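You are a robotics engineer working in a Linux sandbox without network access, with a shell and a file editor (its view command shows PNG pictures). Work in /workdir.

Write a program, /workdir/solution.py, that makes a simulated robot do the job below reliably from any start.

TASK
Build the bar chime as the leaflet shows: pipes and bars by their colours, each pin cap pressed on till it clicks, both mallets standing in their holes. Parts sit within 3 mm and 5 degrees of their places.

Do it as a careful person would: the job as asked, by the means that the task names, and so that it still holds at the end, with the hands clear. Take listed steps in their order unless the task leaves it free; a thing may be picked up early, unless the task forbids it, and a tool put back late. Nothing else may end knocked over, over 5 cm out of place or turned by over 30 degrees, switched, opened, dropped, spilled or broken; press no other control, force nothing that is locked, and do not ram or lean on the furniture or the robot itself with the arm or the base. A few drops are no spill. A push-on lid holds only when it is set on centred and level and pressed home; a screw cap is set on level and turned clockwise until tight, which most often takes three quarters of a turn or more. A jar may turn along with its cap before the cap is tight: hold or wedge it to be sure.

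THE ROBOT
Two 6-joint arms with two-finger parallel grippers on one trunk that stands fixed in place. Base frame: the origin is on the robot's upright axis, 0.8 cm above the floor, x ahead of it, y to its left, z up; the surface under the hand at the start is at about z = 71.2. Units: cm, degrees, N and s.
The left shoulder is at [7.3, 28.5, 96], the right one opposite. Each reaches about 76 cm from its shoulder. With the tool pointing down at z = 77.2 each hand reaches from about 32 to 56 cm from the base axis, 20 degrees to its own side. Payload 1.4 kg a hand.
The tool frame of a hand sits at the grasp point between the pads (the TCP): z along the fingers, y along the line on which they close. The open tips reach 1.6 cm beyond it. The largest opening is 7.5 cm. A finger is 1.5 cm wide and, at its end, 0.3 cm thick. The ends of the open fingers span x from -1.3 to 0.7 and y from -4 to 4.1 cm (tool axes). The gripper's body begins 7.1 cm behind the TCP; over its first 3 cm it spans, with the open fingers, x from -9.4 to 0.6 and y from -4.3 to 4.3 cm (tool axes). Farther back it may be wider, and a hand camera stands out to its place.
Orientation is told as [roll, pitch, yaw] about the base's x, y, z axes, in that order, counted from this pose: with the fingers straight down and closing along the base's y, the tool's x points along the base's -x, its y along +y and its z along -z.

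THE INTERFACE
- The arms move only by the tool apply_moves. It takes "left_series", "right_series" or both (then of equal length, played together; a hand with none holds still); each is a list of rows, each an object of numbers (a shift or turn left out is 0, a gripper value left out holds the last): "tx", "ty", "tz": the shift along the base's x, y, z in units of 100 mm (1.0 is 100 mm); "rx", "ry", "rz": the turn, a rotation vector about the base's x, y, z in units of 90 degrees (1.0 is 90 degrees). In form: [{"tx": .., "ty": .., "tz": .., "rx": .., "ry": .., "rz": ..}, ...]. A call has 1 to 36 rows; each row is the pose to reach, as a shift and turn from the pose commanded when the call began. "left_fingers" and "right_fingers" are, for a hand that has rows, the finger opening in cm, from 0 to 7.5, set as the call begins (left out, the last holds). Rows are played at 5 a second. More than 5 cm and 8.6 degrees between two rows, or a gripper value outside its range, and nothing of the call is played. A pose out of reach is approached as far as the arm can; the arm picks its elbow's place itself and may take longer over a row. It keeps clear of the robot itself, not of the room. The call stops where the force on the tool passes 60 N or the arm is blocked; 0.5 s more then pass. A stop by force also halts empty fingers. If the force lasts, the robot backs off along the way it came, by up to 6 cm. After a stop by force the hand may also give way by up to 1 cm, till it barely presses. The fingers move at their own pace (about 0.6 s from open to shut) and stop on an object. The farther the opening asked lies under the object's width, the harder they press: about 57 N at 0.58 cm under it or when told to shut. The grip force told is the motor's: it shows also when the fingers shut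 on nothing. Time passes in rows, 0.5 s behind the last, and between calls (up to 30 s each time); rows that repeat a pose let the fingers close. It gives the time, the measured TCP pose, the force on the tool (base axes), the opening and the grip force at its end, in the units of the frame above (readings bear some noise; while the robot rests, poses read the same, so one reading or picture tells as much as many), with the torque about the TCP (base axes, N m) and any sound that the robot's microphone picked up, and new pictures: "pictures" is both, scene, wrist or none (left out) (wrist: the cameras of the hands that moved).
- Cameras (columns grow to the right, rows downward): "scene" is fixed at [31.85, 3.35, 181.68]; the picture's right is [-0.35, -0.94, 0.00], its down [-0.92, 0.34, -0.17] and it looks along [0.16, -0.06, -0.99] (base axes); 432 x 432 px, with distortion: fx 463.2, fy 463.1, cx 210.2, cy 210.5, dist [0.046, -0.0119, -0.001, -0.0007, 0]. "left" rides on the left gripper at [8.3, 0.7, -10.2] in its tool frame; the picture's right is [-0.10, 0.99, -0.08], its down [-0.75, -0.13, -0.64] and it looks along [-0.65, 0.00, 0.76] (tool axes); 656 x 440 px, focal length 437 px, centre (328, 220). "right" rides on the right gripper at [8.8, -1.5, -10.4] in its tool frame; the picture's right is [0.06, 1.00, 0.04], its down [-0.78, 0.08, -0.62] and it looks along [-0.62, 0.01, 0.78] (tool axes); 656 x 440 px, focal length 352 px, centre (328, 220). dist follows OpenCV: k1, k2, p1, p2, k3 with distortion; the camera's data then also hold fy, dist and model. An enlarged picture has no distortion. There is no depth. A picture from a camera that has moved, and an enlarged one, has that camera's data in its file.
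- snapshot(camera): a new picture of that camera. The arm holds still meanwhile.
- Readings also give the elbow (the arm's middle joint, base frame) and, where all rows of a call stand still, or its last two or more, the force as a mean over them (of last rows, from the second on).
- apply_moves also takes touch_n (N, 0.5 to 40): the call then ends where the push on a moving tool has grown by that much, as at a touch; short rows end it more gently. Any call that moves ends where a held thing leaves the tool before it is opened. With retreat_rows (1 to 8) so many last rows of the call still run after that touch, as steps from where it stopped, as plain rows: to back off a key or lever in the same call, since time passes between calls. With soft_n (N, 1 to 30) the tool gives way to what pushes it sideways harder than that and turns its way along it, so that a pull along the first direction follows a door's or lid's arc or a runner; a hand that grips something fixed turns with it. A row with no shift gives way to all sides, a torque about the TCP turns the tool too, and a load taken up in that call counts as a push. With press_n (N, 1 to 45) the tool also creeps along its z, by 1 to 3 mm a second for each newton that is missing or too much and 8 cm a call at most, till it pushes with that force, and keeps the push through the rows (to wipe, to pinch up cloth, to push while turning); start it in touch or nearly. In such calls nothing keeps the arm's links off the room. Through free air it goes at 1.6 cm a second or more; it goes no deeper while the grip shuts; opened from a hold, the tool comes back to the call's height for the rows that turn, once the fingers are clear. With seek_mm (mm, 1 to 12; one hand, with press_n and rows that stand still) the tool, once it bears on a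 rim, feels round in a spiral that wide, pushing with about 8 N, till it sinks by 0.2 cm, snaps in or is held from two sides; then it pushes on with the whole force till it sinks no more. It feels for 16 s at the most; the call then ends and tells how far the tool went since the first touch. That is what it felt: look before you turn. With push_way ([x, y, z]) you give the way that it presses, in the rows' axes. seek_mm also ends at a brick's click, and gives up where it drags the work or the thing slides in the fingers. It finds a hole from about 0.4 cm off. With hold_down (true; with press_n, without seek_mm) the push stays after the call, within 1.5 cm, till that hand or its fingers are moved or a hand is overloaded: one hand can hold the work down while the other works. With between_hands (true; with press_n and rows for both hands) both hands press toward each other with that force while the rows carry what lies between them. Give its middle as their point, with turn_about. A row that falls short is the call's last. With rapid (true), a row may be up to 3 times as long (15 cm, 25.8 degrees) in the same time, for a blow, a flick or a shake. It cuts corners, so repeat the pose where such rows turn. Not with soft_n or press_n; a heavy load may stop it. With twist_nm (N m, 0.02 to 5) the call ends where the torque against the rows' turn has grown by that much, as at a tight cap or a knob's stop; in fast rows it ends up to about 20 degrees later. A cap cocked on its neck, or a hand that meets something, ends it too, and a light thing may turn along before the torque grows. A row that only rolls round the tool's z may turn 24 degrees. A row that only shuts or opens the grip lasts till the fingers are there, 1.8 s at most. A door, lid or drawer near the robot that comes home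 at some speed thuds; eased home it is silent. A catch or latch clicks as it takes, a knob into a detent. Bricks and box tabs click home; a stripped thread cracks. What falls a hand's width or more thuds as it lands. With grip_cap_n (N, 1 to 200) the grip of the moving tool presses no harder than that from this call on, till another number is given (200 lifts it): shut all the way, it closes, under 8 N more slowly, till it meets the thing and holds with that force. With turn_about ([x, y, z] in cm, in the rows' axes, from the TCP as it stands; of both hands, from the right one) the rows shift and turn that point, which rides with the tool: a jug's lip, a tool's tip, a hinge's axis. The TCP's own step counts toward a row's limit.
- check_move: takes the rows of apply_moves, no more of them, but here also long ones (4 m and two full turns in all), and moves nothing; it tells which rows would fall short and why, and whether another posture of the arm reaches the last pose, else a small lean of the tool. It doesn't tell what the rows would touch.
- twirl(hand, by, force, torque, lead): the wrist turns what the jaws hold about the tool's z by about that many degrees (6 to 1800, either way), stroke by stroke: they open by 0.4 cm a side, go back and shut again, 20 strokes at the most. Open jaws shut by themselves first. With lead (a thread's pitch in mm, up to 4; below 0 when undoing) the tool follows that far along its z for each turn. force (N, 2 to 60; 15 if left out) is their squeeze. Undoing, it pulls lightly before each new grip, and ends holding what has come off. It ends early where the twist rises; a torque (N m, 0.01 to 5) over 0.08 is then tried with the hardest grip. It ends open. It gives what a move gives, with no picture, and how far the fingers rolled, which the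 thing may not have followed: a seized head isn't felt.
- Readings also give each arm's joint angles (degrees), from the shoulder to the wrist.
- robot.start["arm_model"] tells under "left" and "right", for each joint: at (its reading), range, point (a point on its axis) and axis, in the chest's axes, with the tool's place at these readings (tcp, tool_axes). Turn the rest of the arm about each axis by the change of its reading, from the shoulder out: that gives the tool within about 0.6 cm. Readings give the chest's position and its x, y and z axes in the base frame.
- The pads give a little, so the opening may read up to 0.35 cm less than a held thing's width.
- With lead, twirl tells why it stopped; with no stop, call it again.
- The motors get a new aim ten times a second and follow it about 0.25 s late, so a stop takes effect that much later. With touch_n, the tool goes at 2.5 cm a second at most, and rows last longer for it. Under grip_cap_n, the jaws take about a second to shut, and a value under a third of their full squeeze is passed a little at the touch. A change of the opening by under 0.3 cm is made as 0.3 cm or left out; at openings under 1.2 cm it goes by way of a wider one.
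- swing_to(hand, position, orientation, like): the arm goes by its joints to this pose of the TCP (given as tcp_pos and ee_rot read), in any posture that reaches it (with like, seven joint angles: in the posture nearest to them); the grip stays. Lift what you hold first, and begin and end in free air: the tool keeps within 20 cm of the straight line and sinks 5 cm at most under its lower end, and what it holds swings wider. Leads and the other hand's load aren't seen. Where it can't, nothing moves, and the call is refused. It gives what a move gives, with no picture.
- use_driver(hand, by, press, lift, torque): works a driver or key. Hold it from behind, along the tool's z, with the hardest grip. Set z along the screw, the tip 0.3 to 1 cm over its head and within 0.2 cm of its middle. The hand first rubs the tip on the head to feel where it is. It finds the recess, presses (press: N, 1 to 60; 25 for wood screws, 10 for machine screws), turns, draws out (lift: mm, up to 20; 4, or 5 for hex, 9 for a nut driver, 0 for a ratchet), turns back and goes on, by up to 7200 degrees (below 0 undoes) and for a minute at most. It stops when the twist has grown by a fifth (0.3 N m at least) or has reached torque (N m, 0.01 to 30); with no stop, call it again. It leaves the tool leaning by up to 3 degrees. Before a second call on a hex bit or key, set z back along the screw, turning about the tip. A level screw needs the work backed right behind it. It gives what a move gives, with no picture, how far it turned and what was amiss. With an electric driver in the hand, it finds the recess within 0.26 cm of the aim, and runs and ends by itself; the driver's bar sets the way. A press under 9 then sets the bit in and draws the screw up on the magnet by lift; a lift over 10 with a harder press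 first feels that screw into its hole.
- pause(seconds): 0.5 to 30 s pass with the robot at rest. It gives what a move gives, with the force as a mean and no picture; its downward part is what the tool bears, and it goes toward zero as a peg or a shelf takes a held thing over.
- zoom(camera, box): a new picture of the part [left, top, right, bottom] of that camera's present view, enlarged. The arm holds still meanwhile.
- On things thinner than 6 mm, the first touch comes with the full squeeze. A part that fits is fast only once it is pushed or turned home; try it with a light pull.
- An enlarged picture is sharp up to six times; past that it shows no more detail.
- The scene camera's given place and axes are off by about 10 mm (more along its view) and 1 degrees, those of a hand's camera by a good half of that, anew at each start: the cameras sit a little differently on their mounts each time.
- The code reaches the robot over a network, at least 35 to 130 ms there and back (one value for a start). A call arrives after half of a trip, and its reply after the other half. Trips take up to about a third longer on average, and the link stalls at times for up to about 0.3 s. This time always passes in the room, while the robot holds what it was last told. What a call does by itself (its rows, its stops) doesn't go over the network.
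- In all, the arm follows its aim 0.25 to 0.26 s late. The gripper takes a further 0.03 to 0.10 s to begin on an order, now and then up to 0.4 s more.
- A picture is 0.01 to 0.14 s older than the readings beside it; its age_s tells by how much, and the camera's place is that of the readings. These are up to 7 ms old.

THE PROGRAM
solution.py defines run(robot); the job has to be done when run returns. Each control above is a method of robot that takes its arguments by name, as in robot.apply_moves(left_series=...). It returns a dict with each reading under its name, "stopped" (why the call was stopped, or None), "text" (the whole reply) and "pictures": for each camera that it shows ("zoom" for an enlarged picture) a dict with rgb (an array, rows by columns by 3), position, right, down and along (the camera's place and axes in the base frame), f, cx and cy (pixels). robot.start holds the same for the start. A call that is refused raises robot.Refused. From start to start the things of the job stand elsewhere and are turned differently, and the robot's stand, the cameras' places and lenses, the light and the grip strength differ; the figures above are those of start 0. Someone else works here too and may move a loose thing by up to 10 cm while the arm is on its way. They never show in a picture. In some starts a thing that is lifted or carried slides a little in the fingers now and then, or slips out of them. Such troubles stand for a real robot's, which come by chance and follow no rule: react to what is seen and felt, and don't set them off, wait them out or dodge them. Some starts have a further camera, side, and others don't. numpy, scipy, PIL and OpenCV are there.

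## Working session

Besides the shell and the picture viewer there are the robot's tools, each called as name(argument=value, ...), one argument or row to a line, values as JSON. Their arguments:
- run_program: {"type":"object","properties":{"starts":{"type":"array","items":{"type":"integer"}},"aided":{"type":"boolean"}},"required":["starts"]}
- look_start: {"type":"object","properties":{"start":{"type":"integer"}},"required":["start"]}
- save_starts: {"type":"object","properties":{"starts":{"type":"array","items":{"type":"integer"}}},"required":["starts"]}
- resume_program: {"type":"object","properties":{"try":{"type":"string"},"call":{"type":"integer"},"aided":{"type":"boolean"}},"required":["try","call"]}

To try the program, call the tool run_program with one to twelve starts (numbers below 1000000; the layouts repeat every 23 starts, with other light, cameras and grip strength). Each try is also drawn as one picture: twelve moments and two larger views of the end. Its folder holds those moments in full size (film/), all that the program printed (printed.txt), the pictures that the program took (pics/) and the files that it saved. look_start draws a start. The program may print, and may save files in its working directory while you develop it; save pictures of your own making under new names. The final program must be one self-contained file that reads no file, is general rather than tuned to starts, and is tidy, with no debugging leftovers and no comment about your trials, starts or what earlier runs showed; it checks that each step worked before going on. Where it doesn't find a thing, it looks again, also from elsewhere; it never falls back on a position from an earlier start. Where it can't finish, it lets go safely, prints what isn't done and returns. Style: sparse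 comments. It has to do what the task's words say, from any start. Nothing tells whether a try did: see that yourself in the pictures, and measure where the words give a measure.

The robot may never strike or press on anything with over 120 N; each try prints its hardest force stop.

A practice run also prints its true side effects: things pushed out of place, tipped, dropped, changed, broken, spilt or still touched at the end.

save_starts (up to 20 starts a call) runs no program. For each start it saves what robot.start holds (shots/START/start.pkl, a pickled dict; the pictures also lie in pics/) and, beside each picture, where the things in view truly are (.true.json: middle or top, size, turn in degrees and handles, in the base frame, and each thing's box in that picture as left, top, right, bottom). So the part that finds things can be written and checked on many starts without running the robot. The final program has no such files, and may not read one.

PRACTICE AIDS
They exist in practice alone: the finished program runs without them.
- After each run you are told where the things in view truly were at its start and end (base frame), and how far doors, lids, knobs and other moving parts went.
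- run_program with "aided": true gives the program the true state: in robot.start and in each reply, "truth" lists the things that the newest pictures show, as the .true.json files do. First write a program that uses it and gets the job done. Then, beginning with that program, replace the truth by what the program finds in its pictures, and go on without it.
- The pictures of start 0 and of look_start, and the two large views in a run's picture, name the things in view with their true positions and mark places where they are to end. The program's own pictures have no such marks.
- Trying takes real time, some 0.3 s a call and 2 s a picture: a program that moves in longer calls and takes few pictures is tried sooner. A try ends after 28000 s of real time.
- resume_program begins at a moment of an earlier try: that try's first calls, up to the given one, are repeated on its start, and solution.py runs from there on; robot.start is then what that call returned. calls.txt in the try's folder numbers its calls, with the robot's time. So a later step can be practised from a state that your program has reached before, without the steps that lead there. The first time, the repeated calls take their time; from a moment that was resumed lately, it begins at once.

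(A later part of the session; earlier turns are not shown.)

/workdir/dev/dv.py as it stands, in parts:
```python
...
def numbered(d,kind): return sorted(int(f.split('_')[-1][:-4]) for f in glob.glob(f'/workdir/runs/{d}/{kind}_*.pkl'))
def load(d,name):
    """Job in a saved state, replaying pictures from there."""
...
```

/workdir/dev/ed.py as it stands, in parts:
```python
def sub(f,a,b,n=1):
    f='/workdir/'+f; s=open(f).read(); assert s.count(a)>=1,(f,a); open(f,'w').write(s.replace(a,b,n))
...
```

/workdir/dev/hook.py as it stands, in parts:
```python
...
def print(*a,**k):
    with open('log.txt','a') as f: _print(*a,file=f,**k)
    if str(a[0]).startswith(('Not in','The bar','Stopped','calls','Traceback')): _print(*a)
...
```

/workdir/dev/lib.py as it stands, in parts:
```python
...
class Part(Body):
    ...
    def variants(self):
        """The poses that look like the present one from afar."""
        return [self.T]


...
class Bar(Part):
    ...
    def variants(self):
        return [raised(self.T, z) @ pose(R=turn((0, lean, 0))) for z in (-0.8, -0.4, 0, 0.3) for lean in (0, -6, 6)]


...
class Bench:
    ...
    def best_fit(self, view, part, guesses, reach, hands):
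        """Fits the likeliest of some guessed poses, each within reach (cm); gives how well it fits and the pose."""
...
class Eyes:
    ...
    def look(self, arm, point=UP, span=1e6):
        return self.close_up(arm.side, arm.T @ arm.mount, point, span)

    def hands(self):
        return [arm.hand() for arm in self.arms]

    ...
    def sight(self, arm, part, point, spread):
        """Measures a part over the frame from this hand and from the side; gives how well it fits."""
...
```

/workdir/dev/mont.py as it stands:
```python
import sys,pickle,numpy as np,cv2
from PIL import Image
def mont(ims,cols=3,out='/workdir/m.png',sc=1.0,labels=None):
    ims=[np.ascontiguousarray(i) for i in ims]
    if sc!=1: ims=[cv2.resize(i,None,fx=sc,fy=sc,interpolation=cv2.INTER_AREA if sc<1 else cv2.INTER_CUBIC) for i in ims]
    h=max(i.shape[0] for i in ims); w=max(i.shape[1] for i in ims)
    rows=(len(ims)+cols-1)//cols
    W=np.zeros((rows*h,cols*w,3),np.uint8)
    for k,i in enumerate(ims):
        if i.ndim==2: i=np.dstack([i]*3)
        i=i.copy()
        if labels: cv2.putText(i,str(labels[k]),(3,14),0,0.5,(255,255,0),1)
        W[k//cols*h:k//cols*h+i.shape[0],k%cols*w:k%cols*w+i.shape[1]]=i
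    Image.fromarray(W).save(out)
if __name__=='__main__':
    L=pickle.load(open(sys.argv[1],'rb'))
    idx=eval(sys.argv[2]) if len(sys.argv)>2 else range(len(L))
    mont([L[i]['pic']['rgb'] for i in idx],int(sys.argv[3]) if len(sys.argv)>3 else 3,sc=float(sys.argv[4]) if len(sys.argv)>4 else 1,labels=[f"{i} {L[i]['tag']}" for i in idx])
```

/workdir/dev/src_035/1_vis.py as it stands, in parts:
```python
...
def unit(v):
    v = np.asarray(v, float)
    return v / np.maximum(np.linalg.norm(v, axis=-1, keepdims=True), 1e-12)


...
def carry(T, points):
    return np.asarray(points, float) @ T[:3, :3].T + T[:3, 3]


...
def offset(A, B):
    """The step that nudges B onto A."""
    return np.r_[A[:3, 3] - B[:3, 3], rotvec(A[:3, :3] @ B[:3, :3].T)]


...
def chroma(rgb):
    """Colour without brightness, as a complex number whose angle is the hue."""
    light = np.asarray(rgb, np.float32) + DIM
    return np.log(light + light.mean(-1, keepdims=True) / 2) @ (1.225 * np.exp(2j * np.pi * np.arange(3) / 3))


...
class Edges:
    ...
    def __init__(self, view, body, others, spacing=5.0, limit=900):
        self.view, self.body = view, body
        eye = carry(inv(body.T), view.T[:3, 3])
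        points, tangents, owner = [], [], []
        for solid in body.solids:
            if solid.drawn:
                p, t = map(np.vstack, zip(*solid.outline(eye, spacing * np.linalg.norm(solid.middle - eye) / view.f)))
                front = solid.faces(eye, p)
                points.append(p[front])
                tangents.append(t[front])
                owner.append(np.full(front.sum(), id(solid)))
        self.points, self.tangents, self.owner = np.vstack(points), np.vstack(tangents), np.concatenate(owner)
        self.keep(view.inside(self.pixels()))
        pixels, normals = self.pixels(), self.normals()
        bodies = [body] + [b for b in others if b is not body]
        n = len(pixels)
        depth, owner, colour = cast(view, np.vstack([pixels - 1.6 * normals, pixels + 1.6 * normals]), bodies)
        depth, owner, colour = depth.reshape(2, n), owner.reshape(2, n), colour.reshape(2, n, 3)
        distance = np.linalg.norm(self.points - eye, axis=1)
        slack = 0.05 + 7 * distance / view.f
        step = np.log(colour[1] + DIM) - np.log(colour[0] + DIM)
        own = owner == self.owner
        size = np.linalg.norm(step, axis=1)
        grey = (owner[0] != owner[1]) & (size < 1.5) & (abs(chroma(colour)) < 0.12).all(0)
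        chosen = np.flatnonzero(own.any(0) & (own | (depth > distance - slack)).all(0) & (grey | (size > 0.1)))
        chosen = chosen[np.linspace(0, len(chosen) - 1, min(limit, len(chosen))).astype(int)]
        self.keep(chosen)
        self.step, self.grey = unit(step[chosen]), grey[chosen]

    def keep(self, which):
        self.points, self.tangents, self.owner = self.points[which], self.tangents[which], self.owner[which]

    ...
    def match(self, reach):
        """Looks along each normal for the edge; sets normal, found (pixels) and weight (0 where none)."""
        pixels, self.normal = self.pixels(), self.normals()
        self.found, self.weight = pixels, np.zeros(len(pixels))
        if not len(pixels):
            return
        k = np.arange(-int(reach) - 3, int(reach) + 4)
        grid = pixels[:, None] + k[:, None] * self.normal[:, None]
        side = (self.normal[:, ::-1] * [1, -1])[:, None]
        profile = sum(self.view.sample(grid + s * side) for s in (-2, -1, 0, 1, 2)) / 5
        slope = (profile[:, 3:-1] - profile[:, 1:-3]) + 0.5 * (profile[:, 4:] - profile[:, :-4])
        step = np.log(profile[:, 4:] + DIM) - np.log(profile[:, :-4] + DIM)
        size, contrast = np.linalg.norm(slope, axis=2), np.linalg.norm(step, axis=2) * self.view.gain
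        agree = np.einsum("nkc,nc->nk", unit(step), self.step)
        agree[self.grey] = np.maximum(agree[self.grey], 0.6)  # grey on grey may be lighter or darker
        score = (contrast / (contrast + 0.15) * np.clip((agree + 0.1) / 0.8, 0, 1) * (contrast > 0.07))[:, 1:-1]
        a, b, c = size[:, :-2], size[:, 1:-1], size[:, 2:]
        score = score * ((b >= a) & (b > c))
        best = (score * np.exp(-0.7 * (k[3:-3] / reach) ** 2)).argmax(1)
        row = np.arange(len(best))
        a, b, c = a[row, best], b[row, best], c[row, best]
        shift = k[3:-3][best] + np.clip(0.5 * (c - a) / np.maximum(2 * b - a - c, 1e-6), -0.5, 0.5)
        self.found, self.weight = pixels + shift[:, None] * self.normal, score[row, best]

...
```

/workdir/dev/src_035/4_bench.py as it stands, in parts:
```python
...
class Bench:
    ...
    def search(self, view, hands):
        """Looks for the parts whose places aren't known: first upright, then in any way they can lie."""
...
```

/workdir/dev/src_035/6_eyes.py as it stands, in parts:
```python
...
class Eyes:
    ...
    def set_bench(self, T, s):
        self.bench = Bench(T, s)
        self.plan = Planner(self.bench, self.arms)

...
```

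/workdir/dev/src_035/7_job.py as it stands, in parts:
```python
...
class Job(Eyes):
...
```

```bash
cd /workdir; sed -n '/^SURVEY 204/,/^335 /p' runs/035_start57/log.txt | cut -c1-330 | grep -v '^kept'; echo; sed -n '/^600 /,$p' runs/035_start51/log.txt | cut -c1-200; grep -A3 -B1 '^455\|^SURVEY \(348\|468\)' runs/035_start55/log.txt | cut -c1-250
```

```text
SURVEY 204 redb -13,25,-6.4; orab -13,36,-6.4; yelb -13,20,-6.4; greb -13,30,-6.4; blub -15,1,-6.4; purb -20,-2,-6.4; pinc -19,-27,-6.7; pinc -21,-21,-6.7; pinc -25,-36,-8.0; pinc -19,-44,-8.0; pinc -24,-23,-8.0; pinc -26,-17,-8.0; malm -1,-23,8.1; malm -1,-32,8.1
204 red bar left (0, 2, 1.1)  398.6
   dip (2.4, -0.15) [-0.02 -0.08 -0.09] [ 0.1  -0.04  0.07]
   moved [ 0.06 -0.04 -0.02] width -0.06 hold [ 0.05  0.   -0.11  0.   -0.02 -0.  ]
   dip (2.6, 1.5) [-0.07 -0.01 -0.39] [0.17 0.   0.  ]
   sight 217  [0.94, 0.98, 0.91, 0.86] foot [0.33 0.07 1.61] lean [-0.3 -0. ] dhold [-0.1  0.  -0.1  0.   0.1  0.2] lag [0.16 0.   0.  ]
   dip (1.2, np.float64(-1.5265295068213542)) [ 0.08  0.06 -0.38] [ 0.08  0.04 -0.04]
   sight 221  [0.94, 0.89, 0.87, 0.83] foot [ 0.02  0.13 -1.49] lean [-0.1 -0.5] dhold [ 0.  -0.   0.1 -0.3 -0.2  0. ] lag [ 0.08  0.05 -0.05]
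   sight 226  [0.97, 0.94, 0.9, 0.85] foot [ 0.02  0.1  -1.75] lean [0.1 0.1] dhold  lag [-0.12  0.   -0.32]
226 orange bar left (-12, 0, 1.1)  457.7
   dip (2.4, -0.15) [-0.03 -0.1  -0.02] [0.1  0.04 0.11]
   moved [-0.16  0.08  0.19] width -0.06 hold [ 0.1   0.   -0.05  0.    0.23 -0.  ]
   dip (2.6, 1.5) [ 0.14  0.13 -0.45] [ 0.09  0.13 -0.54]
   sight 241  [0.88, 0.97, 0.9, 0.86] foot [0.31 0.24 0.84] lean [-0.3 -0.9] dhold [-0.1  0.   0.  -0.3 -0.5 -0.1] lag [ 0.09  0.12 -0.54]
   dip (1.2, np.float64(-1.5265295068213542)) [ 0.17  0.09 -0.23] [ 0.18  0.07 -0.19]
   sight 245  [0.89, 0.91, 0.9, 0.86] foot [ 0.12 -0.04 -1.25] lean [-0.1 -0.2] dhold [ 0.  -0.  -0.   0.   0.1  0. ] lag [ 0.19  0.08 -0.19]
   sight 250  [0.82, 0.94, 0.88, 0.86] foot [-0.01 -0.02 -1.75] lean [ 0.2 -0.3] dhold  lag [-0.03  0.01 -0.27]
250 yellow bar left (10, 2, 1.1)  504.7
   dip (2.4, -0.15) [-0.01 -0.07  0.05] [ 0.13 -0.03  0.04]
   moved [ 0.09 -0.02  0.02] width -0.06 hold [ 0.    0.   -0.16  0.    0.2  -0.  ]
   dip (2.6, 1.5) [-0.07  0.12 -0.25] [ 0.05  0.03 -0.05]
   sight 263  [0.97, 0.93, 0.87, 0.86] foot [0.06 0.04 1.51] lean [ 0.1 -0.6] dhold [ 0.   0.   0.  -0.4 -0.2  0.1] lag [ 0.05  0.03 -0.05]
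   dip (1.2, np.float64(-1.5265295068213542)) [-0.21  0.02 -0.56] [0.05 0.02 0.05]
   sight 267  [0.91, 0.88, 0.85, 0.84] foot [-0.06 -0.1  -1.35] lean [-0.  -0.2] dhold [ 0.  0.  0. -0. -0.  0.] lag [0.05 0.02 0.04]
   sight 272  [0.95, 0.94, 0.86, 0.85] foot [-0.06 -0.07 -1.75] lean [ 0.3 -0.3] dhold  lag [-0.12 -0.04 -0.34]
272 green bar left (-25, 6, 1.1)  545.5
   dip (2.4, -0.15) [ 0.   -0.09  0.03] [0.09 0.03 0.18]
Looking again: the green bar is not in the fingers.
SURVEY 290 greb -13,30,-6.4; blub -15,1,-6.4; purb -20,-2,-6.4; pinc -19,-27,-6.7; pinc -21,-21,-6.7; pinc -25,-36,-8.0; pinc -19,-44,-8.0; pinc -24,-23,-8.0; pinc -26,-17,-8.0; malm -1,-23,8.1; malm -1,-32,8.1
290 green bar left (-25, 6, 1.1)  566.4
293 green bar left (0, -2, 1.1)  579.9
   dip (2.4, -0.15) [ 0.05 -0.06 -0.02] [ 0.09 -0.02  0.03]
Looking again: the green bar is not in the fingers.
SURVEY 310 greb -13,30,-6.4; blub -15,1,-6.4; purb -20,-2,-6.4; pinc -19,-27,-6.7; pinc -21,-21,-6.7; pinc -25,-36,-8.0; pinc -24,-23,-8.0; pinc -19,-44,-8.0; pinc -26,-17,-8.0; malm -1,-23,8.1; malm -1,-32,8.1
310 green bar left (-25, 6, 1.1)  601.3
   dip (2.4, -0.15) [ 0.02  0.01 -0.05] [-0.01  0.01  0.13]
   moved [-0.22  0.14  1.01] width -0.06 hold [ 0.04  0.   -0.04  0.    0.12 -0.  ]
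   dip (2.6, 1.5) [-0.31 -0.04 -0.58] [-0.31 -0.03 -0.41]
   sight 326 ALT [0.77, 0.96, 0.88, 0.88] foot [-0.73 -0.12  0.14] lean [5.2 3.5] dhold [-0.5 -0.1  0.8 -0.2 -5.6 -1. ] lag [-0.33 -0.03 -0.39]
   dip (1.2, np.float64(-1.5265295068213542)) [-0.41  0.04 -0.6 ] [-0.22 -0.06 -0.24]
   sight 330  [0.71, 0.87, 0.84, 0.88] foot [-0.08 -0.05 -1.4 ] lean [1.  0.2] dhold [-0.   0.   0.   0.1 -0.1 -0. ] lag [-0.24 -0.08 -0.34]
   sight 335  [0.72, 0.94, 0.85, 0.87] foot [-0.08 -0.05 -1.74] lean [ 0.2 -0.1] dhold  lag [-0.15  0.03 -0.48]
335 blue bar left (25, 2, 1.1)  659.8

600 mallet right (50, 0, 0.5)  1197.3
   dip (2.4, -0.15) [-0.2  -0.01 -0.12] [-0.23 -0.03  0.29]
   moved [-0.03 -0.18 -0.21] width -0.16 hold [-0.01  0.    0.24  0.    0.52 -0.  ]
   dip (2.6, 1.5) [-0.39  0.04 -0.51] [-0.46 -0.02 -0.52]
   sight 614  [1.0, 0.94, 0.0, 0.0, 0.81, 0.51] foot [-0.42 -0.07  1.19] lean [0.6 0.3] dhold [-0.   0.  -0.  -0.   0.2 -0. ] lag [-0.47 -0.02 -0.49]
   dip (1.2, np.float64(-0.95)) [-0.33  0.01 -0.15] [-0.12 -0.   -0.07]
   sight 619  [1.0, 0.97, 0.0, 0.0, 0.82, 0.54] foot [ 0.07 -0.01 -0.47] lean [ 0.3 -0.1] dhold [-0.  -0.   0.  -0.   0.2  0. ] lag [-0.12  0.01 -0.07]
   sight 623  [0.98, 0.95, 0.0, 0.0, 0.86, 0.65] foot [ 0.03  0.   -2.67] lean [ 0.3 -0.1] dhold [-0.  0.  0. -0. -0.  0.] lag [-0.14  0.03 -0.18]
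   sight 632  [0.96, 0.93, 0.0, 0.0, 0.87, 0.59] foot [-0.02  0.   -3.09] lean [1.1 0.8] dhold  lag [ 0.02  0.05 -0.03]
   sight 642  [1.0, 0.95, 0.0, 0.0, 0.84, 0.62] foot [ 0.03 -0.02 -3.  ] lean [-1.4  0.1] dhold  lag [-0.01  0.08  0.38]
   sight 647  [0.0, 0.97, 0.86, 0.0, 0.83, 0.74] foot [ 0.1  -0.06 -2.97] lean [-1.9  0.3] dhold  lag [-0.06  0.22  0.35]
The bar chime is built.
calls 649 real 1300 cpu 138 MB 277
   sight 338  [0.86, 0.91, 0.79, 0.82] foot [-0.09  0.07 -1.75] lean [0.  0.1] dhold  lag [-0.17  0.07 -0.57]
SURVEY 348 pinc -21,-18,-6.8; pinc -28,-34,-8.1; pinc -25,-27,-8.1; pinc -21,-44,-8.1; pinc -28,-10,-8.1; pinc -24,-24,-8.1; malm -1,-24,8.2; malm -1,-33,8.2
kept 348 call 348
348 pin cap left (0, 0, 1.15)  669.7
   dip (2.4, -0.15) [-0.1  -0.   -0.03] [-0.08 -0.15  0.16]
--
   press l 34 [(24, 'snap', '')] True
455 pin cap right (32, 0, 1.15)  896.3
Looking again: the pin cap is not where it was.
SURVEY 468 pinc -28,-44,-8.1; malm -1,-24,8.2; malm -1,-33,8.2
kept 468 call 468
468 pin cap right (32, 0, 1.15)  935.3
   dip (2.4, -0.15) [-0.06 -0.04 -0.11] [ 0.05 -0.07  0.11]
```

```bash
cd /workdir/dev; cat y2.py; ls ../runs/035_start57 | grep lo_ | tr '\n' ' '; cat > z1.py <<'E'
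from dv import *
import re
# z shift found by locate, per kind/colour
D={}
for d in sorted(glob.glob('/workdir/runs/0[23][2-9]_*')):
    if not os.path.exists(d+'/log.txt'): continue
    cur=None
    for l in open(d+'/log.txt'):
        m=re.match(r'(\d+) (.*) (left|right) \((-?\d+), (\S+), (\S+)\)',l)
        if m: cur=[d[-11:],m[1],m[2],m[4],None]
        m=re.match(r'   moved \[(.*?)\]',l)
        if m and cur: cur[4]=float(m[1].split()[2])
        m=re.search(r'dhold \[(.*?)\]',l)
        if m and cur and cur[4] is not None:
            D.setdefault(cur[2],[]).append((cur[4],float(m[1].split()[2]),cur[0],cur[1],cur[3])); cur=None
for k,v in D.items():
    a=np.array([x[:2] for x in v]); print(k,len(v),a.mean(0),a.std(0),[x for x in v if abs(x[0])>.5 or abs(x[1])>.35])
E
python z1.py
```

```text
from dv import *
ims=[];lab=[]
for a in sys.argv[1:]:
    d,n=a.split(':'); d=d.replace('_','_start'); n=next(k for k in numbered(d,'lo') if k>=int(n))
    J,S=load(d,f'lo_{n}'); B=J.bench; arm=J.arms[S['arm']]; part=B.parts[S['part']]
    v=J.look(arm, part.T[:3, 3], 4 + 2.5 * np.linalg.norm(part.high - part.low))
    ims.append(draw(v,[Edges(v,part,B.bodies(part)+J.hands(),3)])); lab.append(a+' exp')
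    sh,T=B.best_fit(v,part,part.variants(),1.0,J.hands()) if not isinstance(part,Cap) else B.fit_cap(v,part,J.hands())
    print(a,n,part.name,sh,part.T[:3,3],None if T is None else offset(T,part.T),'q',arm.inverse(arm.read))
    if T is not None: part.T=T
    ims.append(draw(v,[Edges(v,part,B.bodies(part)+J.hands(),3)])); lab.append('%.2f'%sh)
mont(ims,4,labels=lab)
lo_104.pkl lo_128.pkl lo_150.pkl lo_172.pkl lo_206.pkl lo_228.pkl lo_252.pkl lo_274.pkl lo_292.pkl lo_295.pkl lo_312.pkl lo_338.pkl lo_361.pkl lo_381.pkl lo_414.pkl lo_435.pkl lo_456.pkl lo_478.pkl lo_499.pkl lo_520.pkl lo_552.pkl lo_60.pkl lo_619.pkl lo_82.pkl red pipe 33 [ 0.09 -0.05] [0.13 0.06] []
orange pipe 31 [0.05 0.02] [0.16 0.08] []
yellow pipe 31 [ 0.02 -0.03] [0.16 0.14] [(0.18, -0.4, '023_start10', '117', '39'), (-0.15, 0.4, '025_start11', '104', '52')]
green pipe 31 [ 0.03 -0.05] [0.13 0.09] []
blue pipe 31 [ 0.07 -0.  ] [0.15 0.18] [(0.02, -0.4, '023_start10', '163', '25'), (-0.01, -0.4, '/023_start8', '149', '32'), (-0.05, 0.4, '025_start11', '158', '45'), (0.17, 0.5, '/025_start6', '147', '45')]
purple pipe 31 [-0.01 -0.06] [0.17 0.16] [(0.01, -0.6, '023_start10', '240', '25'), (0.09, -0.4, '/023_start3', '192', '32'), (-0.01, -0.5, '025_start10', '212', '25')]
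red bar 32 [ 0.15 -0.04] [0.15 0.09] [(0.52, -0.1, '/023_start1', '235', '25'), (0.59, -0.0, '/023_start2', '234', '32'), (0.16, -0.4, '035_start53', '237', '10')]
orange bar 30 [0.26 0.07] [0.2  0.13] [(0.75, 0.1, '/023_start1', '257', '25'), (0.38, 0.5, '023_start10', '285', '18'), (0.27, 0.5, '025_start10', '271', '10'), (0.59, 0.1, '/025_start6', '226', '10')]
yellow bar 30 [0.19 0.03] [0.16 0.05] [(0.75, -0.0, '/023_start1', '279', '25'), (0.65, 0.0, '/023_start2', '279', '32')]
green bar 30 [0.23 0.07] [0.25 0.24] [(1.07, 0.5, '033_start47', '319', '-25'), (0.32, 0.9, '035_start51', '284', '39'), (1.01, 0.8, '035_start57', '310', '-25')]
blue bar 30 [ 0.13 -0.08] [0.11 0.09] []
purple bar 30 [ 0.15 -0.1 ] [0.13 0.06] [(0.65, -0.1, '/023_start8', '326', '25')]
pin cap 189 [0.16 0.03] [0.2  0.12] [(0.21, 0.4, '/023_start8', '438', '70'), (0.08, -0.4, '025_start10', '439', '0'), (0.58, -0.1, '025_start26', '519', '39'), (0.06, 0.4, '/025_start8', '454', '90'), (0.51, -0.1, '032_start33', '497', '18'), (-0.68, 0.0, '033_start47', '484', '52'), (-0.7, -0.2, '033_start47', '507', '52'), (0.43, -0.5, '034_start33', '557', '0'), (0.52, 0.1, '035_start53', '494', '10'), (0.67, 0.1, '035_start53', '526', '18')]
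mallet 85 [-0.15 -0.  ] [0.13 0.06] []
```

```bash
cd /workdir/dev; sed -i 's/part.variants(),1.0,/part.variants(),1.3,/; s/mont(ims,4,labels=lab)/mont(ims,2,labels=lab)/' y2.py; python y2.py 035_57:274 035_57:295 033_47:319
```

```text
035_57:274 274 green bar 0.7142857142857142 [24.05 37.03 73.97] [-0.26  0.2   0.89  3.23 -5.64 -0.01] q [-25.14  45.48  99.01  59.31  89.44   2.62]
035_57:295 295 green bar 0.7413386917960089 [23.84 37.16 75.09] [-1.   -0.41  0.51  2.62 -0.88  0.95] q [-25.77  12.01 140.24  32.32  87.36   0.53]Traceback (most recent call last):
  File "/workdir/dev/y2.py", line 5, in <module>
    J,S=load(d,f'lo_{n}'); B=J.bench; arm=J.arms[S['arm']]; part=B.parts[S['part']]
        ~~~~^^^^^^^^^^^^^
  File "/workdir/dev/dv.py", line 71, in load
    J=Job(R); J.set_bench(S['F'],S['s']); J.scene=S['scene']; J.bench.unseen=[]
  File "/workdir/dev/lib.py", line 1537, in __init__
    self.arms = [Arm(robot, "left"), Arm(robot, "right")]
                 ~~~^^^^^^^^^^^^^^^
  File "/workdir/dev/lib.py", line 797, in __init__
    self.mount = inv(self.read) @ View(robot.start["pictures"][side]).told
                                       ~~~~~~~~~~~~~~~~~~~~~~~^^^^^^
KeyError: 'left'
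```

View /workdir/m.png

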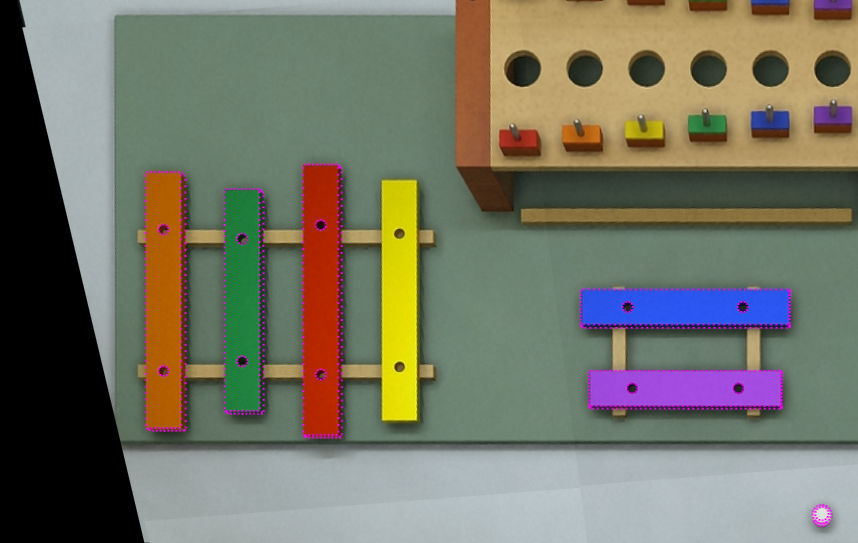

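```bash
cd /workdir/dev; python - <<'E'
s=open('dv.py').read()
s=s.replace("    J=Job(R); J.set_bench(S['F'],S['s']); J.scene=S['scene']; J.bench.unseen=[]\n    for p,v","    if 'arm_model' not in R.start or 'left' not in R.start['pictures']: R.start=pickle.load(open(sorted(glob.glob('/workdir/runs/*_'+d.split('_')[1]+'/start.pkl'))[0],'rb'))\n    J=Job(R); J.set_bench(S['F'],S['s']); J.scene=S['scene']; J.bench.unseen=[]\n    for p,v")
open('dv.py','w').write(s)
E
python y2.py 035_57:274 035_57:295 033_47:319
```

```text
035_57:274 274 green bar 0.7142857142857142 [24.05 37.03 73.97] [-0.26  0.2   0.89  3.23 -5.64 -0.01] q [-25.14  45.48  99.01  59.31  89.44   2.62]
035_57:295 295 green bar 0.7413386917960089 [23.84 37.16 75.09] [-1.   -0.41  0.51  2.62 -0.88  0.95] q [-25.77  12.01 140.24  32.32  87.36   0.53]
033_47:319 321 green bar 0.8298969072164948 [18.43 40.5  73.59] [-0.33  0.09  1.07 -4.4   0.45 -1.73] q [-42.61  37.39 115.21  51.83  88.04   4.09]
```

View /workdir/m.png

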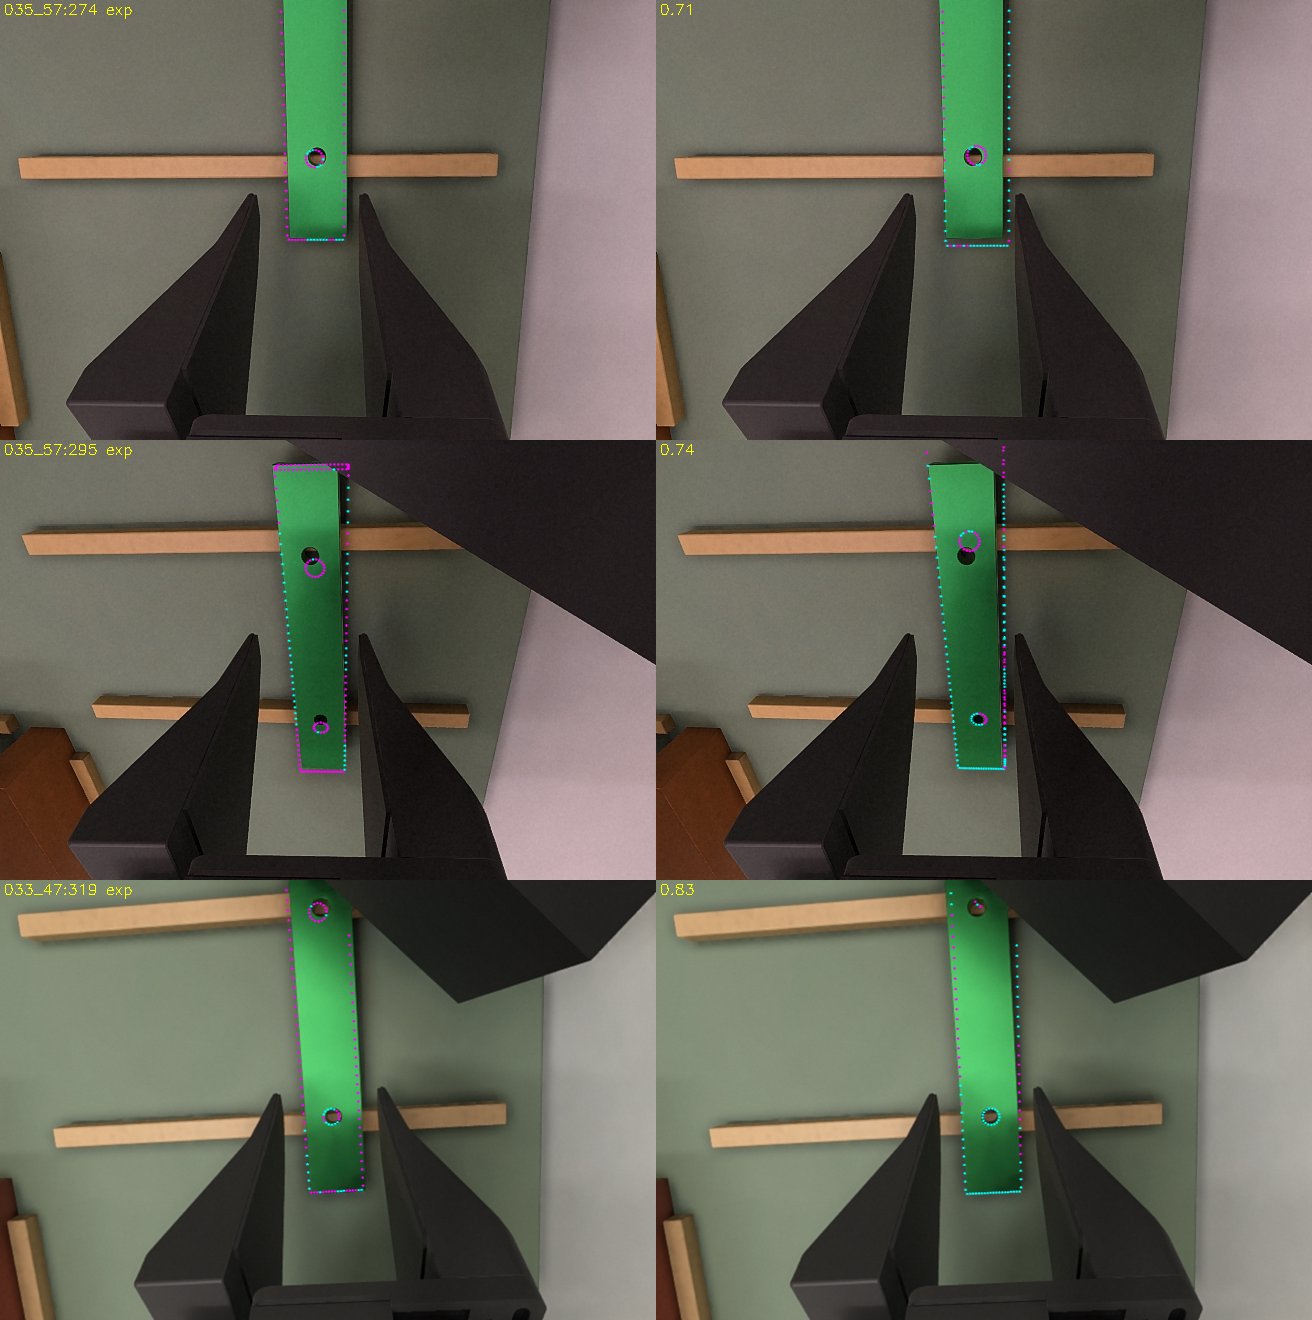

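```bash
cd /workdir/dev; cat > z2.py <<'E'
from dv import *
# replay all locates (non-cap) -> pickle of results
out={}; dirs=[d.split('/')[-1] for d in sorted(glob.glob('/workdir/runs/03[2-5]_*')+glob.glob('/workdir/runs/028_*'))]
for d in dirs[int(sys.argv[2])::2]:
    for n in numbered(d,'lo'):
        S=pickle.load(open(f'/workdir/runs/{d}/lo_{n}.pkl','rb'))
        if 12<=S['part']<18: continue
        J,S=load(d,f'lo_{n}'); B=J.bench; arm=J.arms[S['arm']]; part=B.parts[S['part']]
        v=J.look(arm, part.T[:3, 3], 4 + 2.5 * np.linalg.norm(part.high - part.low))
        sh,T=B.best_fit(v,part,part.variants(),1.3,J.hands())
        out[d,n]=(part.name,sh,None if T is None else offset(T,part.T))
pickle.dump(out,open(f'z2_{sys.argv[1]}{sys.argv[2]}.pkl','wb'))
E
cat > z2s.py <<'E'
from dv import *
A,B=[{**pickle.load(open(f'z2_{t}0.pkl','rb')),**pickle.load(open(f'z2_{t}1.pkl','rb'))} for t in sys.argv[1:3]]
for name in dict.fromkeys(v[0] for v in A.values()):
    K=[k for k in A if A[k][0]==name and A[k][1]>.6 and B[k][1]>.6]
    print(name,len(K),*[(np.mean([D[k][1] for k in K]).round(2).item(),np.std([D[k][2] for k in K],0)[2:5]) for D in (A,B)])
for k in A:
    a,b=A[k],B[k]
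    if (a[1]>.6)!=(b[1]>.6) or a[1]>.6 and (np.abs(a[2]-b[2])>[.2,.2,.2,3,3,3]).any(): print(k,a[0],round(a[1],2),a[2],round(b[1],2),b[2])
E
cat ../src/*.py > lib.py; time (python z2.py old 0 & python z2.py old 1; wait)
python - <<'E'
from ed import *
sub('src/1_vis.py','''        self.step, self.grey = unit(step[chosen]), grey[chosen]
''','''        self.step, self.grey = unit(step[chosen]), grey[chosen]
        hued = abs(chroma(colour[1]) - chroma(colour[0]))[chosen] > 0.45  # there, shadows shouldn't count
        self.stress = np.eye(3) - 0.25 * hued[:, None, None]
''')
sub('src/1_vis.py','''agree = np.einsum("nkc,nc->nk", unit(step), self.step)''','''agree = np.sum(unit(step @ self.stress) * unit(self.step[:, None] @ self.stress), axis=2)''')
E
cat ../src/*.py > lib.py; (python z2.py new 0 & python z2.py new 1; wait); python z2s.py old new
```

```text
red pipe 23 (0.85, array([0.13, 0.17, 0.34])) (0.88, array([0.13, 0.16, 0.34]))
orange pipe 23 (0.89, array([0.29, 0.28, 0.25])) (0.9, array([0.3 , 0.27, 0.26]))
yellow pipe 20 (0.86, array([0.16, 0.3 , 0.38])) (0.87, array([0.16, 0.28, 0.37]))
green pipe 22 (0.88, array([0.14, 0.37, 0.34])) (0.88, array([0.14, 0.4 , 0.37]))
blue pipe 20 (0.91, array([0.17, 0.46, 0.35])) (0.91, array([0.17, 0.45, 0.31]))
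purple pipe 20 (0.92, array([0.19, 0.29, 0.15])) (0.92, array([0.19, 0.26, 0.15]))
red bar 24 (0.97, array([0.12, 2.06, 0.36])) (0.93, array([0.11, 2.8 , 0.78]))
orange bar 21 (0.98, array([0.18, 0.48, 0.33])) (0.95, array([0.17, 0.49, 0.47]))
yellow bar 21 (0.99, array([0.09, 0.28, 0.2 ])) (0.98, array([0.09, 0.27, 0.2 ]))
green bar 25 (0.9, array([0.36, 1.94, 2.18])) (0.99, array([0.29, 1.17, 1.51]))
blue bar 20 (1.0, array([0.1 , 1.61, 0.35])) (0.98, array([0.1 , 1.6 , 0.35]))
purple bar 21 (0.9, array([0.06, 1.72, 1.06])) (0.99, array([0.06, 1.7 , 1.04]))
mallet 49 (1.0, array([0.13, 0.67, 0.7 ])) (1.0, array([0.13, 0.66, 0.7 ]))
('033_start47', 321) green bar 0.83 [-0.33  0.09  1.07 -4.4   0.45 -1.73] 1.0 [-0.14  0.03  0.35 -0.04 -0.49 -0.2 ]
('035_start53', 239) red bar 0.73 [  0.18   0.02   0.16 -10.06   0.88   1.35] 0.74 [  0.18   0.01   0.2  -13.84   0.5    1.42]
('028_start25', 239) red bar 0.98 [-0.06 -0.06  0.06  0.41  0.08 -0.4 ] 0.76 [-1.35  0.14  0.18  0.28 -2.16 -0.21]
('028_start25', 261) orange bar 0.97 [-0.09  0.18  0.05 -0.2   0.24 -0.16] 0.77 [-0.65  0.27  0.15  0.44 -0.62 -0.13]
('032_start34', 286) green bar 0.83 [-0.34  0.04  0.71 -2.57  1.52 -1.18] 1.0 [-0.07  0.07  0.03 -0.36 -0.1  -0.07]
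('035_start48', 222) red bar 0.97 [ 0.16  0.02 -0.04 -0.31  0.06 -0.3 ] 0.81 [-1.24  0.24  0.08 -0.44 -2.69 -0.2 ]
('035_start51', 286) green bar 0.8 [-0.91  0.02  0.32 -1.62  7.56  1.46] 1.0 [ 0.08 -0.08 -0.24 -3.49  5.98  3.3 ]
('035_start57', 274) green bar 0.71 [-0.26  0.2   0.89  3.23 -5.64 -0.01] 1.0 [-0.12  0.06  0.02  1.15  0.4  -0.01]
('035_start57', 292) green bar 0.82 [-0.21  0.13  1.13 -5.96  3.22 -1.83] 1.0 [-0.05 -0.02 -0.06  0.43 -1.56 -0.17]
('035_start57', 295) green bar 0.74 [-1.   -0.41  0.51  2.62 -0.88  0.95] 0.89 [ 0.17 -0.14 -1.1   4.31 -4.23  1.88]
('035_start57', 312) green bar 0.83 [-0.22  0.14  1.01 -3.1   4.54 -1.95] 1.0 [-0.07 -0.01 -0.02  1.49 -0.47 -0.13]
real	0m45.446s
user	1m27.324s
sys	0m1.048s
```

```bash
cd /workdir/dev; python y2.py 028_25:239 035_48:222 035_53:239
```

```text
028_25:239 239 red bar 0.759469696969697 [47.88 30.15 74.88] [-1.35  0.14  0.18  0.28 -2.16 -0.21] q [ -0.33  27.6  117.52   8.58  88.32  -9.26]
035_48:222 222 red bar 0.8075396825396826 [47.88 30.03 75.07] [-1.24  0.24  0.08 -0.44 -2.69 -0.2 ] q [ -0.58  27.1  117.38   9.04  88.09  -9.65]
035_53:239 239 red bar 0.7393015248401378 [41.95 49.4  74.27] [  0.18   0.01   0.2  -13.84   0.5    1.42] q [-28.92  44.26  87.24  37.28  86.52 -12.67]
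```

View /workdir/m.png

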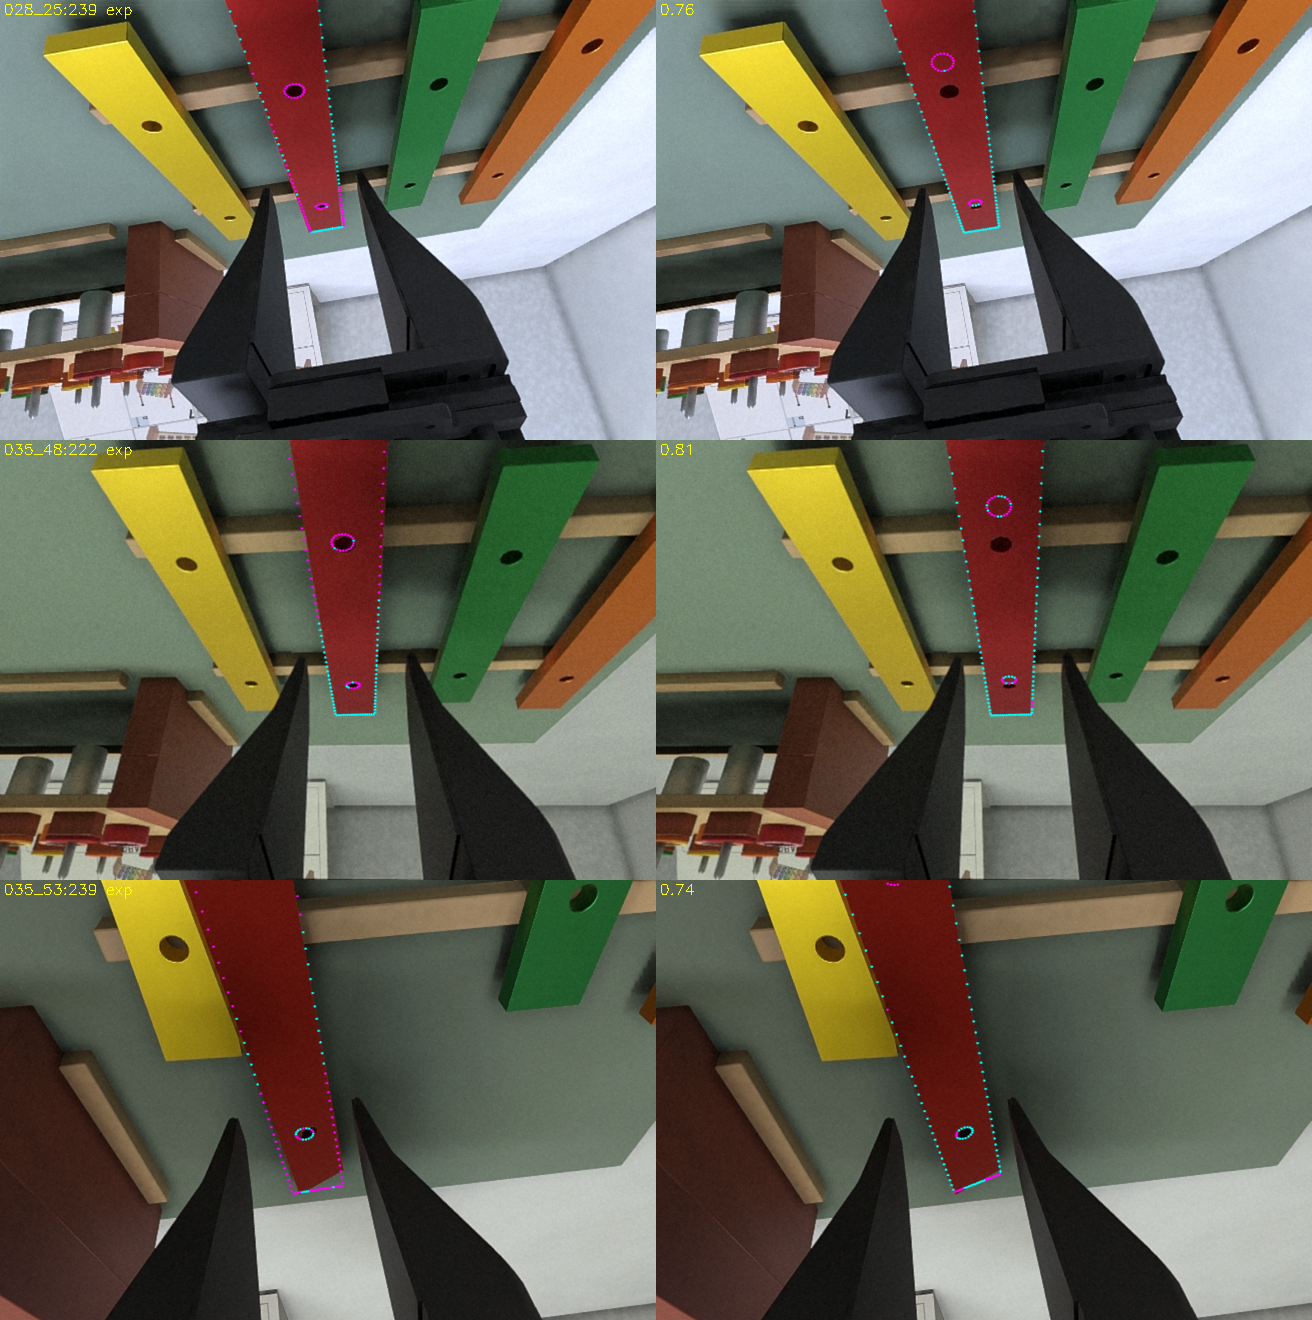

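```bash
cd /workdir/dev; python - <<'E'
from ed import *
sub('src/1_vis.py','''        hued = abs(chroma(colour[1]) - chroma(colour[0]))[chosen] > 0.45  # there, shadows shouldn't count
        self.stress = np.eye(3) - 0.25 * hued[:, None, None]
''','''        hued = (abs(chroma(colour[1]) - chroma(colour[0])) > 0.45) & (colour.max(2) > 50).all(0)
        self.stress = np.eye(3) - 0.25 * hued[chosen, None, None]  # between two hues, shadows count for little
''')
E
cat ../src/*.py > lib.py; (python z2.py new 0 & python z2.py new 1; wait); python z2s.py old new
cat > z3.py <<'E'
from dv import *
out={}; dirs=[d.split('/')[-1] for d in sorted(glob.glob('/workdir/runs/03[25]_*'))]
for d in dirs[int(sys.argv[2])::2]:
    for n in numbered(d,'si')[::3]:
        J,S=load(d,f'si_{n}'); B=J.bench; arm=J.arms[S['arm']]; part=B.parts[S['part']]; J.watching=S['watching']
        sh=J.sight(arm,part,*S['args'])
        out[d,n]=(part.name,sh,np.r_[carry(part.T,part.foot)-S['args'][0],np.degrees(part.T[:2,2]),0])
pickle.dump(out,open(f'z2_s{sys.argv[1]}{sys.argv[2]}.pkl','wb'))
E
time (python z3.py new 0 & python z3.py new 1; wait); cat src_035/*.py > lib.py;  (python z3.py old 0 & python z3.py old 1; wait); cat ../src/*.py > lib.py; sed -i 's/\[.2,.2,.2,3,3,3\]/np.array([.2,.2,.2,3,3,3])*(.4 if sys.argv[1][0]=="s" else 1)/' z2s.py; python z2s.py sold snew
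```

```text
red pipe 23 (0.85, array([0.13, 0.17, 0.34])) (0.88, array([0.13, 0.16, 0.34]))
orange pipe 23 (0.89, array([0.29, 0.28, 0.25])) (0.9, array([0.3 , 0.27, 0.26]))
yellow pipe 20 (0.86, array([0.16, 0.3 , 0.38])) (0.87, array([0.16, 0.28, 0.37]))
green pipe 22 (0.88, array([0.14, 0.37, 0.34])) (0.88, array([0.14, 0.4 , 0.37]))
blue pipe 20 (0.91, array([0.17, 0.46, 0.35])) (0.91, array([0.17, 0.45, 0.31]))
purple pipe 20 (0.92, array([0.19, 0.29, 0.15])) (0.92, array([0.19, 0.26, 0.15]))
red bar 24 (0.97, array([0.12, 2.06, 0.36])) (0.99, array([0.12, 3.12, 0.33]))
orange bar 21 (0.98, array([0.18, 0.48, 0.33])) (1.0, array([0.18, 0.49, 0.41]))
yellow bar 21 (0.99, array([0.09, 0.28, 0.2 ])) (1.0, array([0.09, 0.28, 0.2 ]))
green bar 25 (0.9, array([0.36, 1.94, 2.18])) (0.99, array([0.29, 1.09, 1.45]))
blue bar 20 (1.0, array([0.1 , 1.61, 0.35])) (1.0, array([0.1 , 1.6 , 0.35]))
purple bar 21 (0.9, array([0.06, 1.72, 1.06])) (1.0, array([0.06, 1.7 , 1.04]))
mallet 49 (1.0, array([0.13, 0.67, 0.7 ])) (1.0, array([0.13, 0.66, 0.7 ]))
('033_start47', 321) green bar 0.83 [-0.33  0.09  1.07 -4.4   0.45 -1.73] 1.0 [-0.14  0.03  0.34 -0.19 -0.63 -0.22]
('035_start53', 239) red bar 0.73 [  0.18   0.02   0.16 -10.06   0.88   1.35] 0.81 [  0.17   0.     0.25 -15.39   0.24   1.48]
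('032_start34', 286) green bar 0.83 [-0.34  0.04  0.71 -2.57  1.52 -1.18] 0.96 [-0.08  0.06  0.03 -0.3  -0.21 -0.06]
('035_start51', 286) green bar 0.8 [-0.91  0.02  0.32 -1.62  7.56  1.46] 0.88 [-0.2  -0.14 -0.2  -2.76  5.51  3.52]
('035_start57', 274) green bar 0.71 [-0.26  0.2   0.89  3.23 -5.64 -0.01] 1.0 [-0.12  0.06  0.02  1.16  0.4  -0.01]
('035_start57', 292) green bar 0.82 [-0.21  0.13  1.13 -5.96  3.22 -1.83] 1.0 [-0.05 -0.02 -0.06  0.43 -1.56 -0.17]
('035_start57', 295) green bar 0.74 [-1.   -0.41  0.51  2.62 -0.88  0.95] 0.87 [ 0.17 -0.14 -1.11  4.34 -4.25  1.88]
('035_start57', 312) green bar 0.83 [-0.22  0.14  1.01 -3.1   4.54 -1.95] 1.0 [-0.07 -0.01 -0.02  1.5  -0.47 -0.13]
Still running in the background as job /tmp/bash_jobs.1000/81baf9e680ae (pid 10973).
real	5m28.018s
user	10m29.315s
sys	0m6.670s
```

```bash
tail -n +22 /tmp/bash_jobs.1000/81baf9e680ae/stdout | cut -c1-170
```

```text
red pipe 15 (0.8, array([0.59, 0.63, 0.77])) (0.81, array([0.59, 0.62, 0.78]))
orange pipe 14 (0.81, array([0.65, 0.55, 0.49])) (0.81, array([0.65, 0.53, 0.5 ]))
yellow pipe 14 (0.78, array([0.66, 0.59, 0.77])) (0.84, array([0.66, 0.63, 0.75]))
green pipe 15 (0.8, array([1.43, 0.49, 0.81])) (0.81, array([1.43, 0.5 , 0.79]))
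blue pipe 14 (0.79, array([1.27, 0.86, 0.54])) (0.8, array([1.27, 0.87, 0.53]))
purple pipe 14 (0.7, array([1.09, 0.3 , 0.73])) (0.78, array([1.09, 0.33, 0.7 ]))
red bar 14 (0.95, array([0.86, 0.61, 3.15])) (0.96, array([0.86, 0.62, 3.33]))
orange bar 13 (0.94, array([0.86, 0.53, 0.49])) (0.95, array([0.86, 0.53, 0.49]))
yellow bar 13 (0.91, array([0.86, 0.38, 0.34])) (0.95, array([0.86, 0.38, 0.31]))
green bar 13 (0.94, array([0.89, 1.31, 1.05])) (0.95, array([0.88, 1.31, 1.05]))
blue bar 13 (0.92, array([0.88, 1.5 , 0.45])) (0.95, array([0.88, 1.49, 0.46]))
purple bar 12 (0.7, array([0.14, 0.41, 0.61])) (0.93, array([0.14, 0.39, 0.53]))
pin cap 65 (0.81, array([1.15, 0.95, 0.74])) (0.86, array([1.15, 0.92, 0.68]))
mallet 60 (0.93, array([1.95, 1.45, 1.13])) (0.93, array([1.95, 1.44, 1.12]))
('032_start33', 370) purple bar 0.6 [-0.15  0.04  1.9   0.44  0.8   0.  ] 0.94 [-0.14  0.04  1.89  0.51  0.63  0.  ]
('032_start33', 477) pin cap 0.58 [-0.02  0.02  1.48 -1.64 -0.97  0.  ] 0.85 [-0.08  0.18  1.76 -0.86 -0.91  0.  ]
('035_start50', 466) pin cap 0.73 [ 0.04 -0.02 -0.79 -1.3   0.51  0.  ] 0.95 [ 0.02  0.01 -0.79 -1.16 -0.91  0.  ]
('035_start55', 553) mallet 0.89 [-0.07 -0.07 -1.11  0.65  0.36  0.  ] 0.9 [ 0.01 -0.11 -1.11  0.45  0.53  0.  ]
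('032_start34', 387) pin cap 0.6 [ 0.32  0.01  1.82  1.43 -0.11  0.  ] 0.72 [ 0.33 -0.    1.83 -0.07  0.38  0.  ]
('035_start57', 576) mallet 0.89 [ 0.38  0.3  -0.21 -0.67 -1.31  0.  ] 0.9 [ 0.37  0.28  0.02 -0.62 -1.17  0.  ]
```

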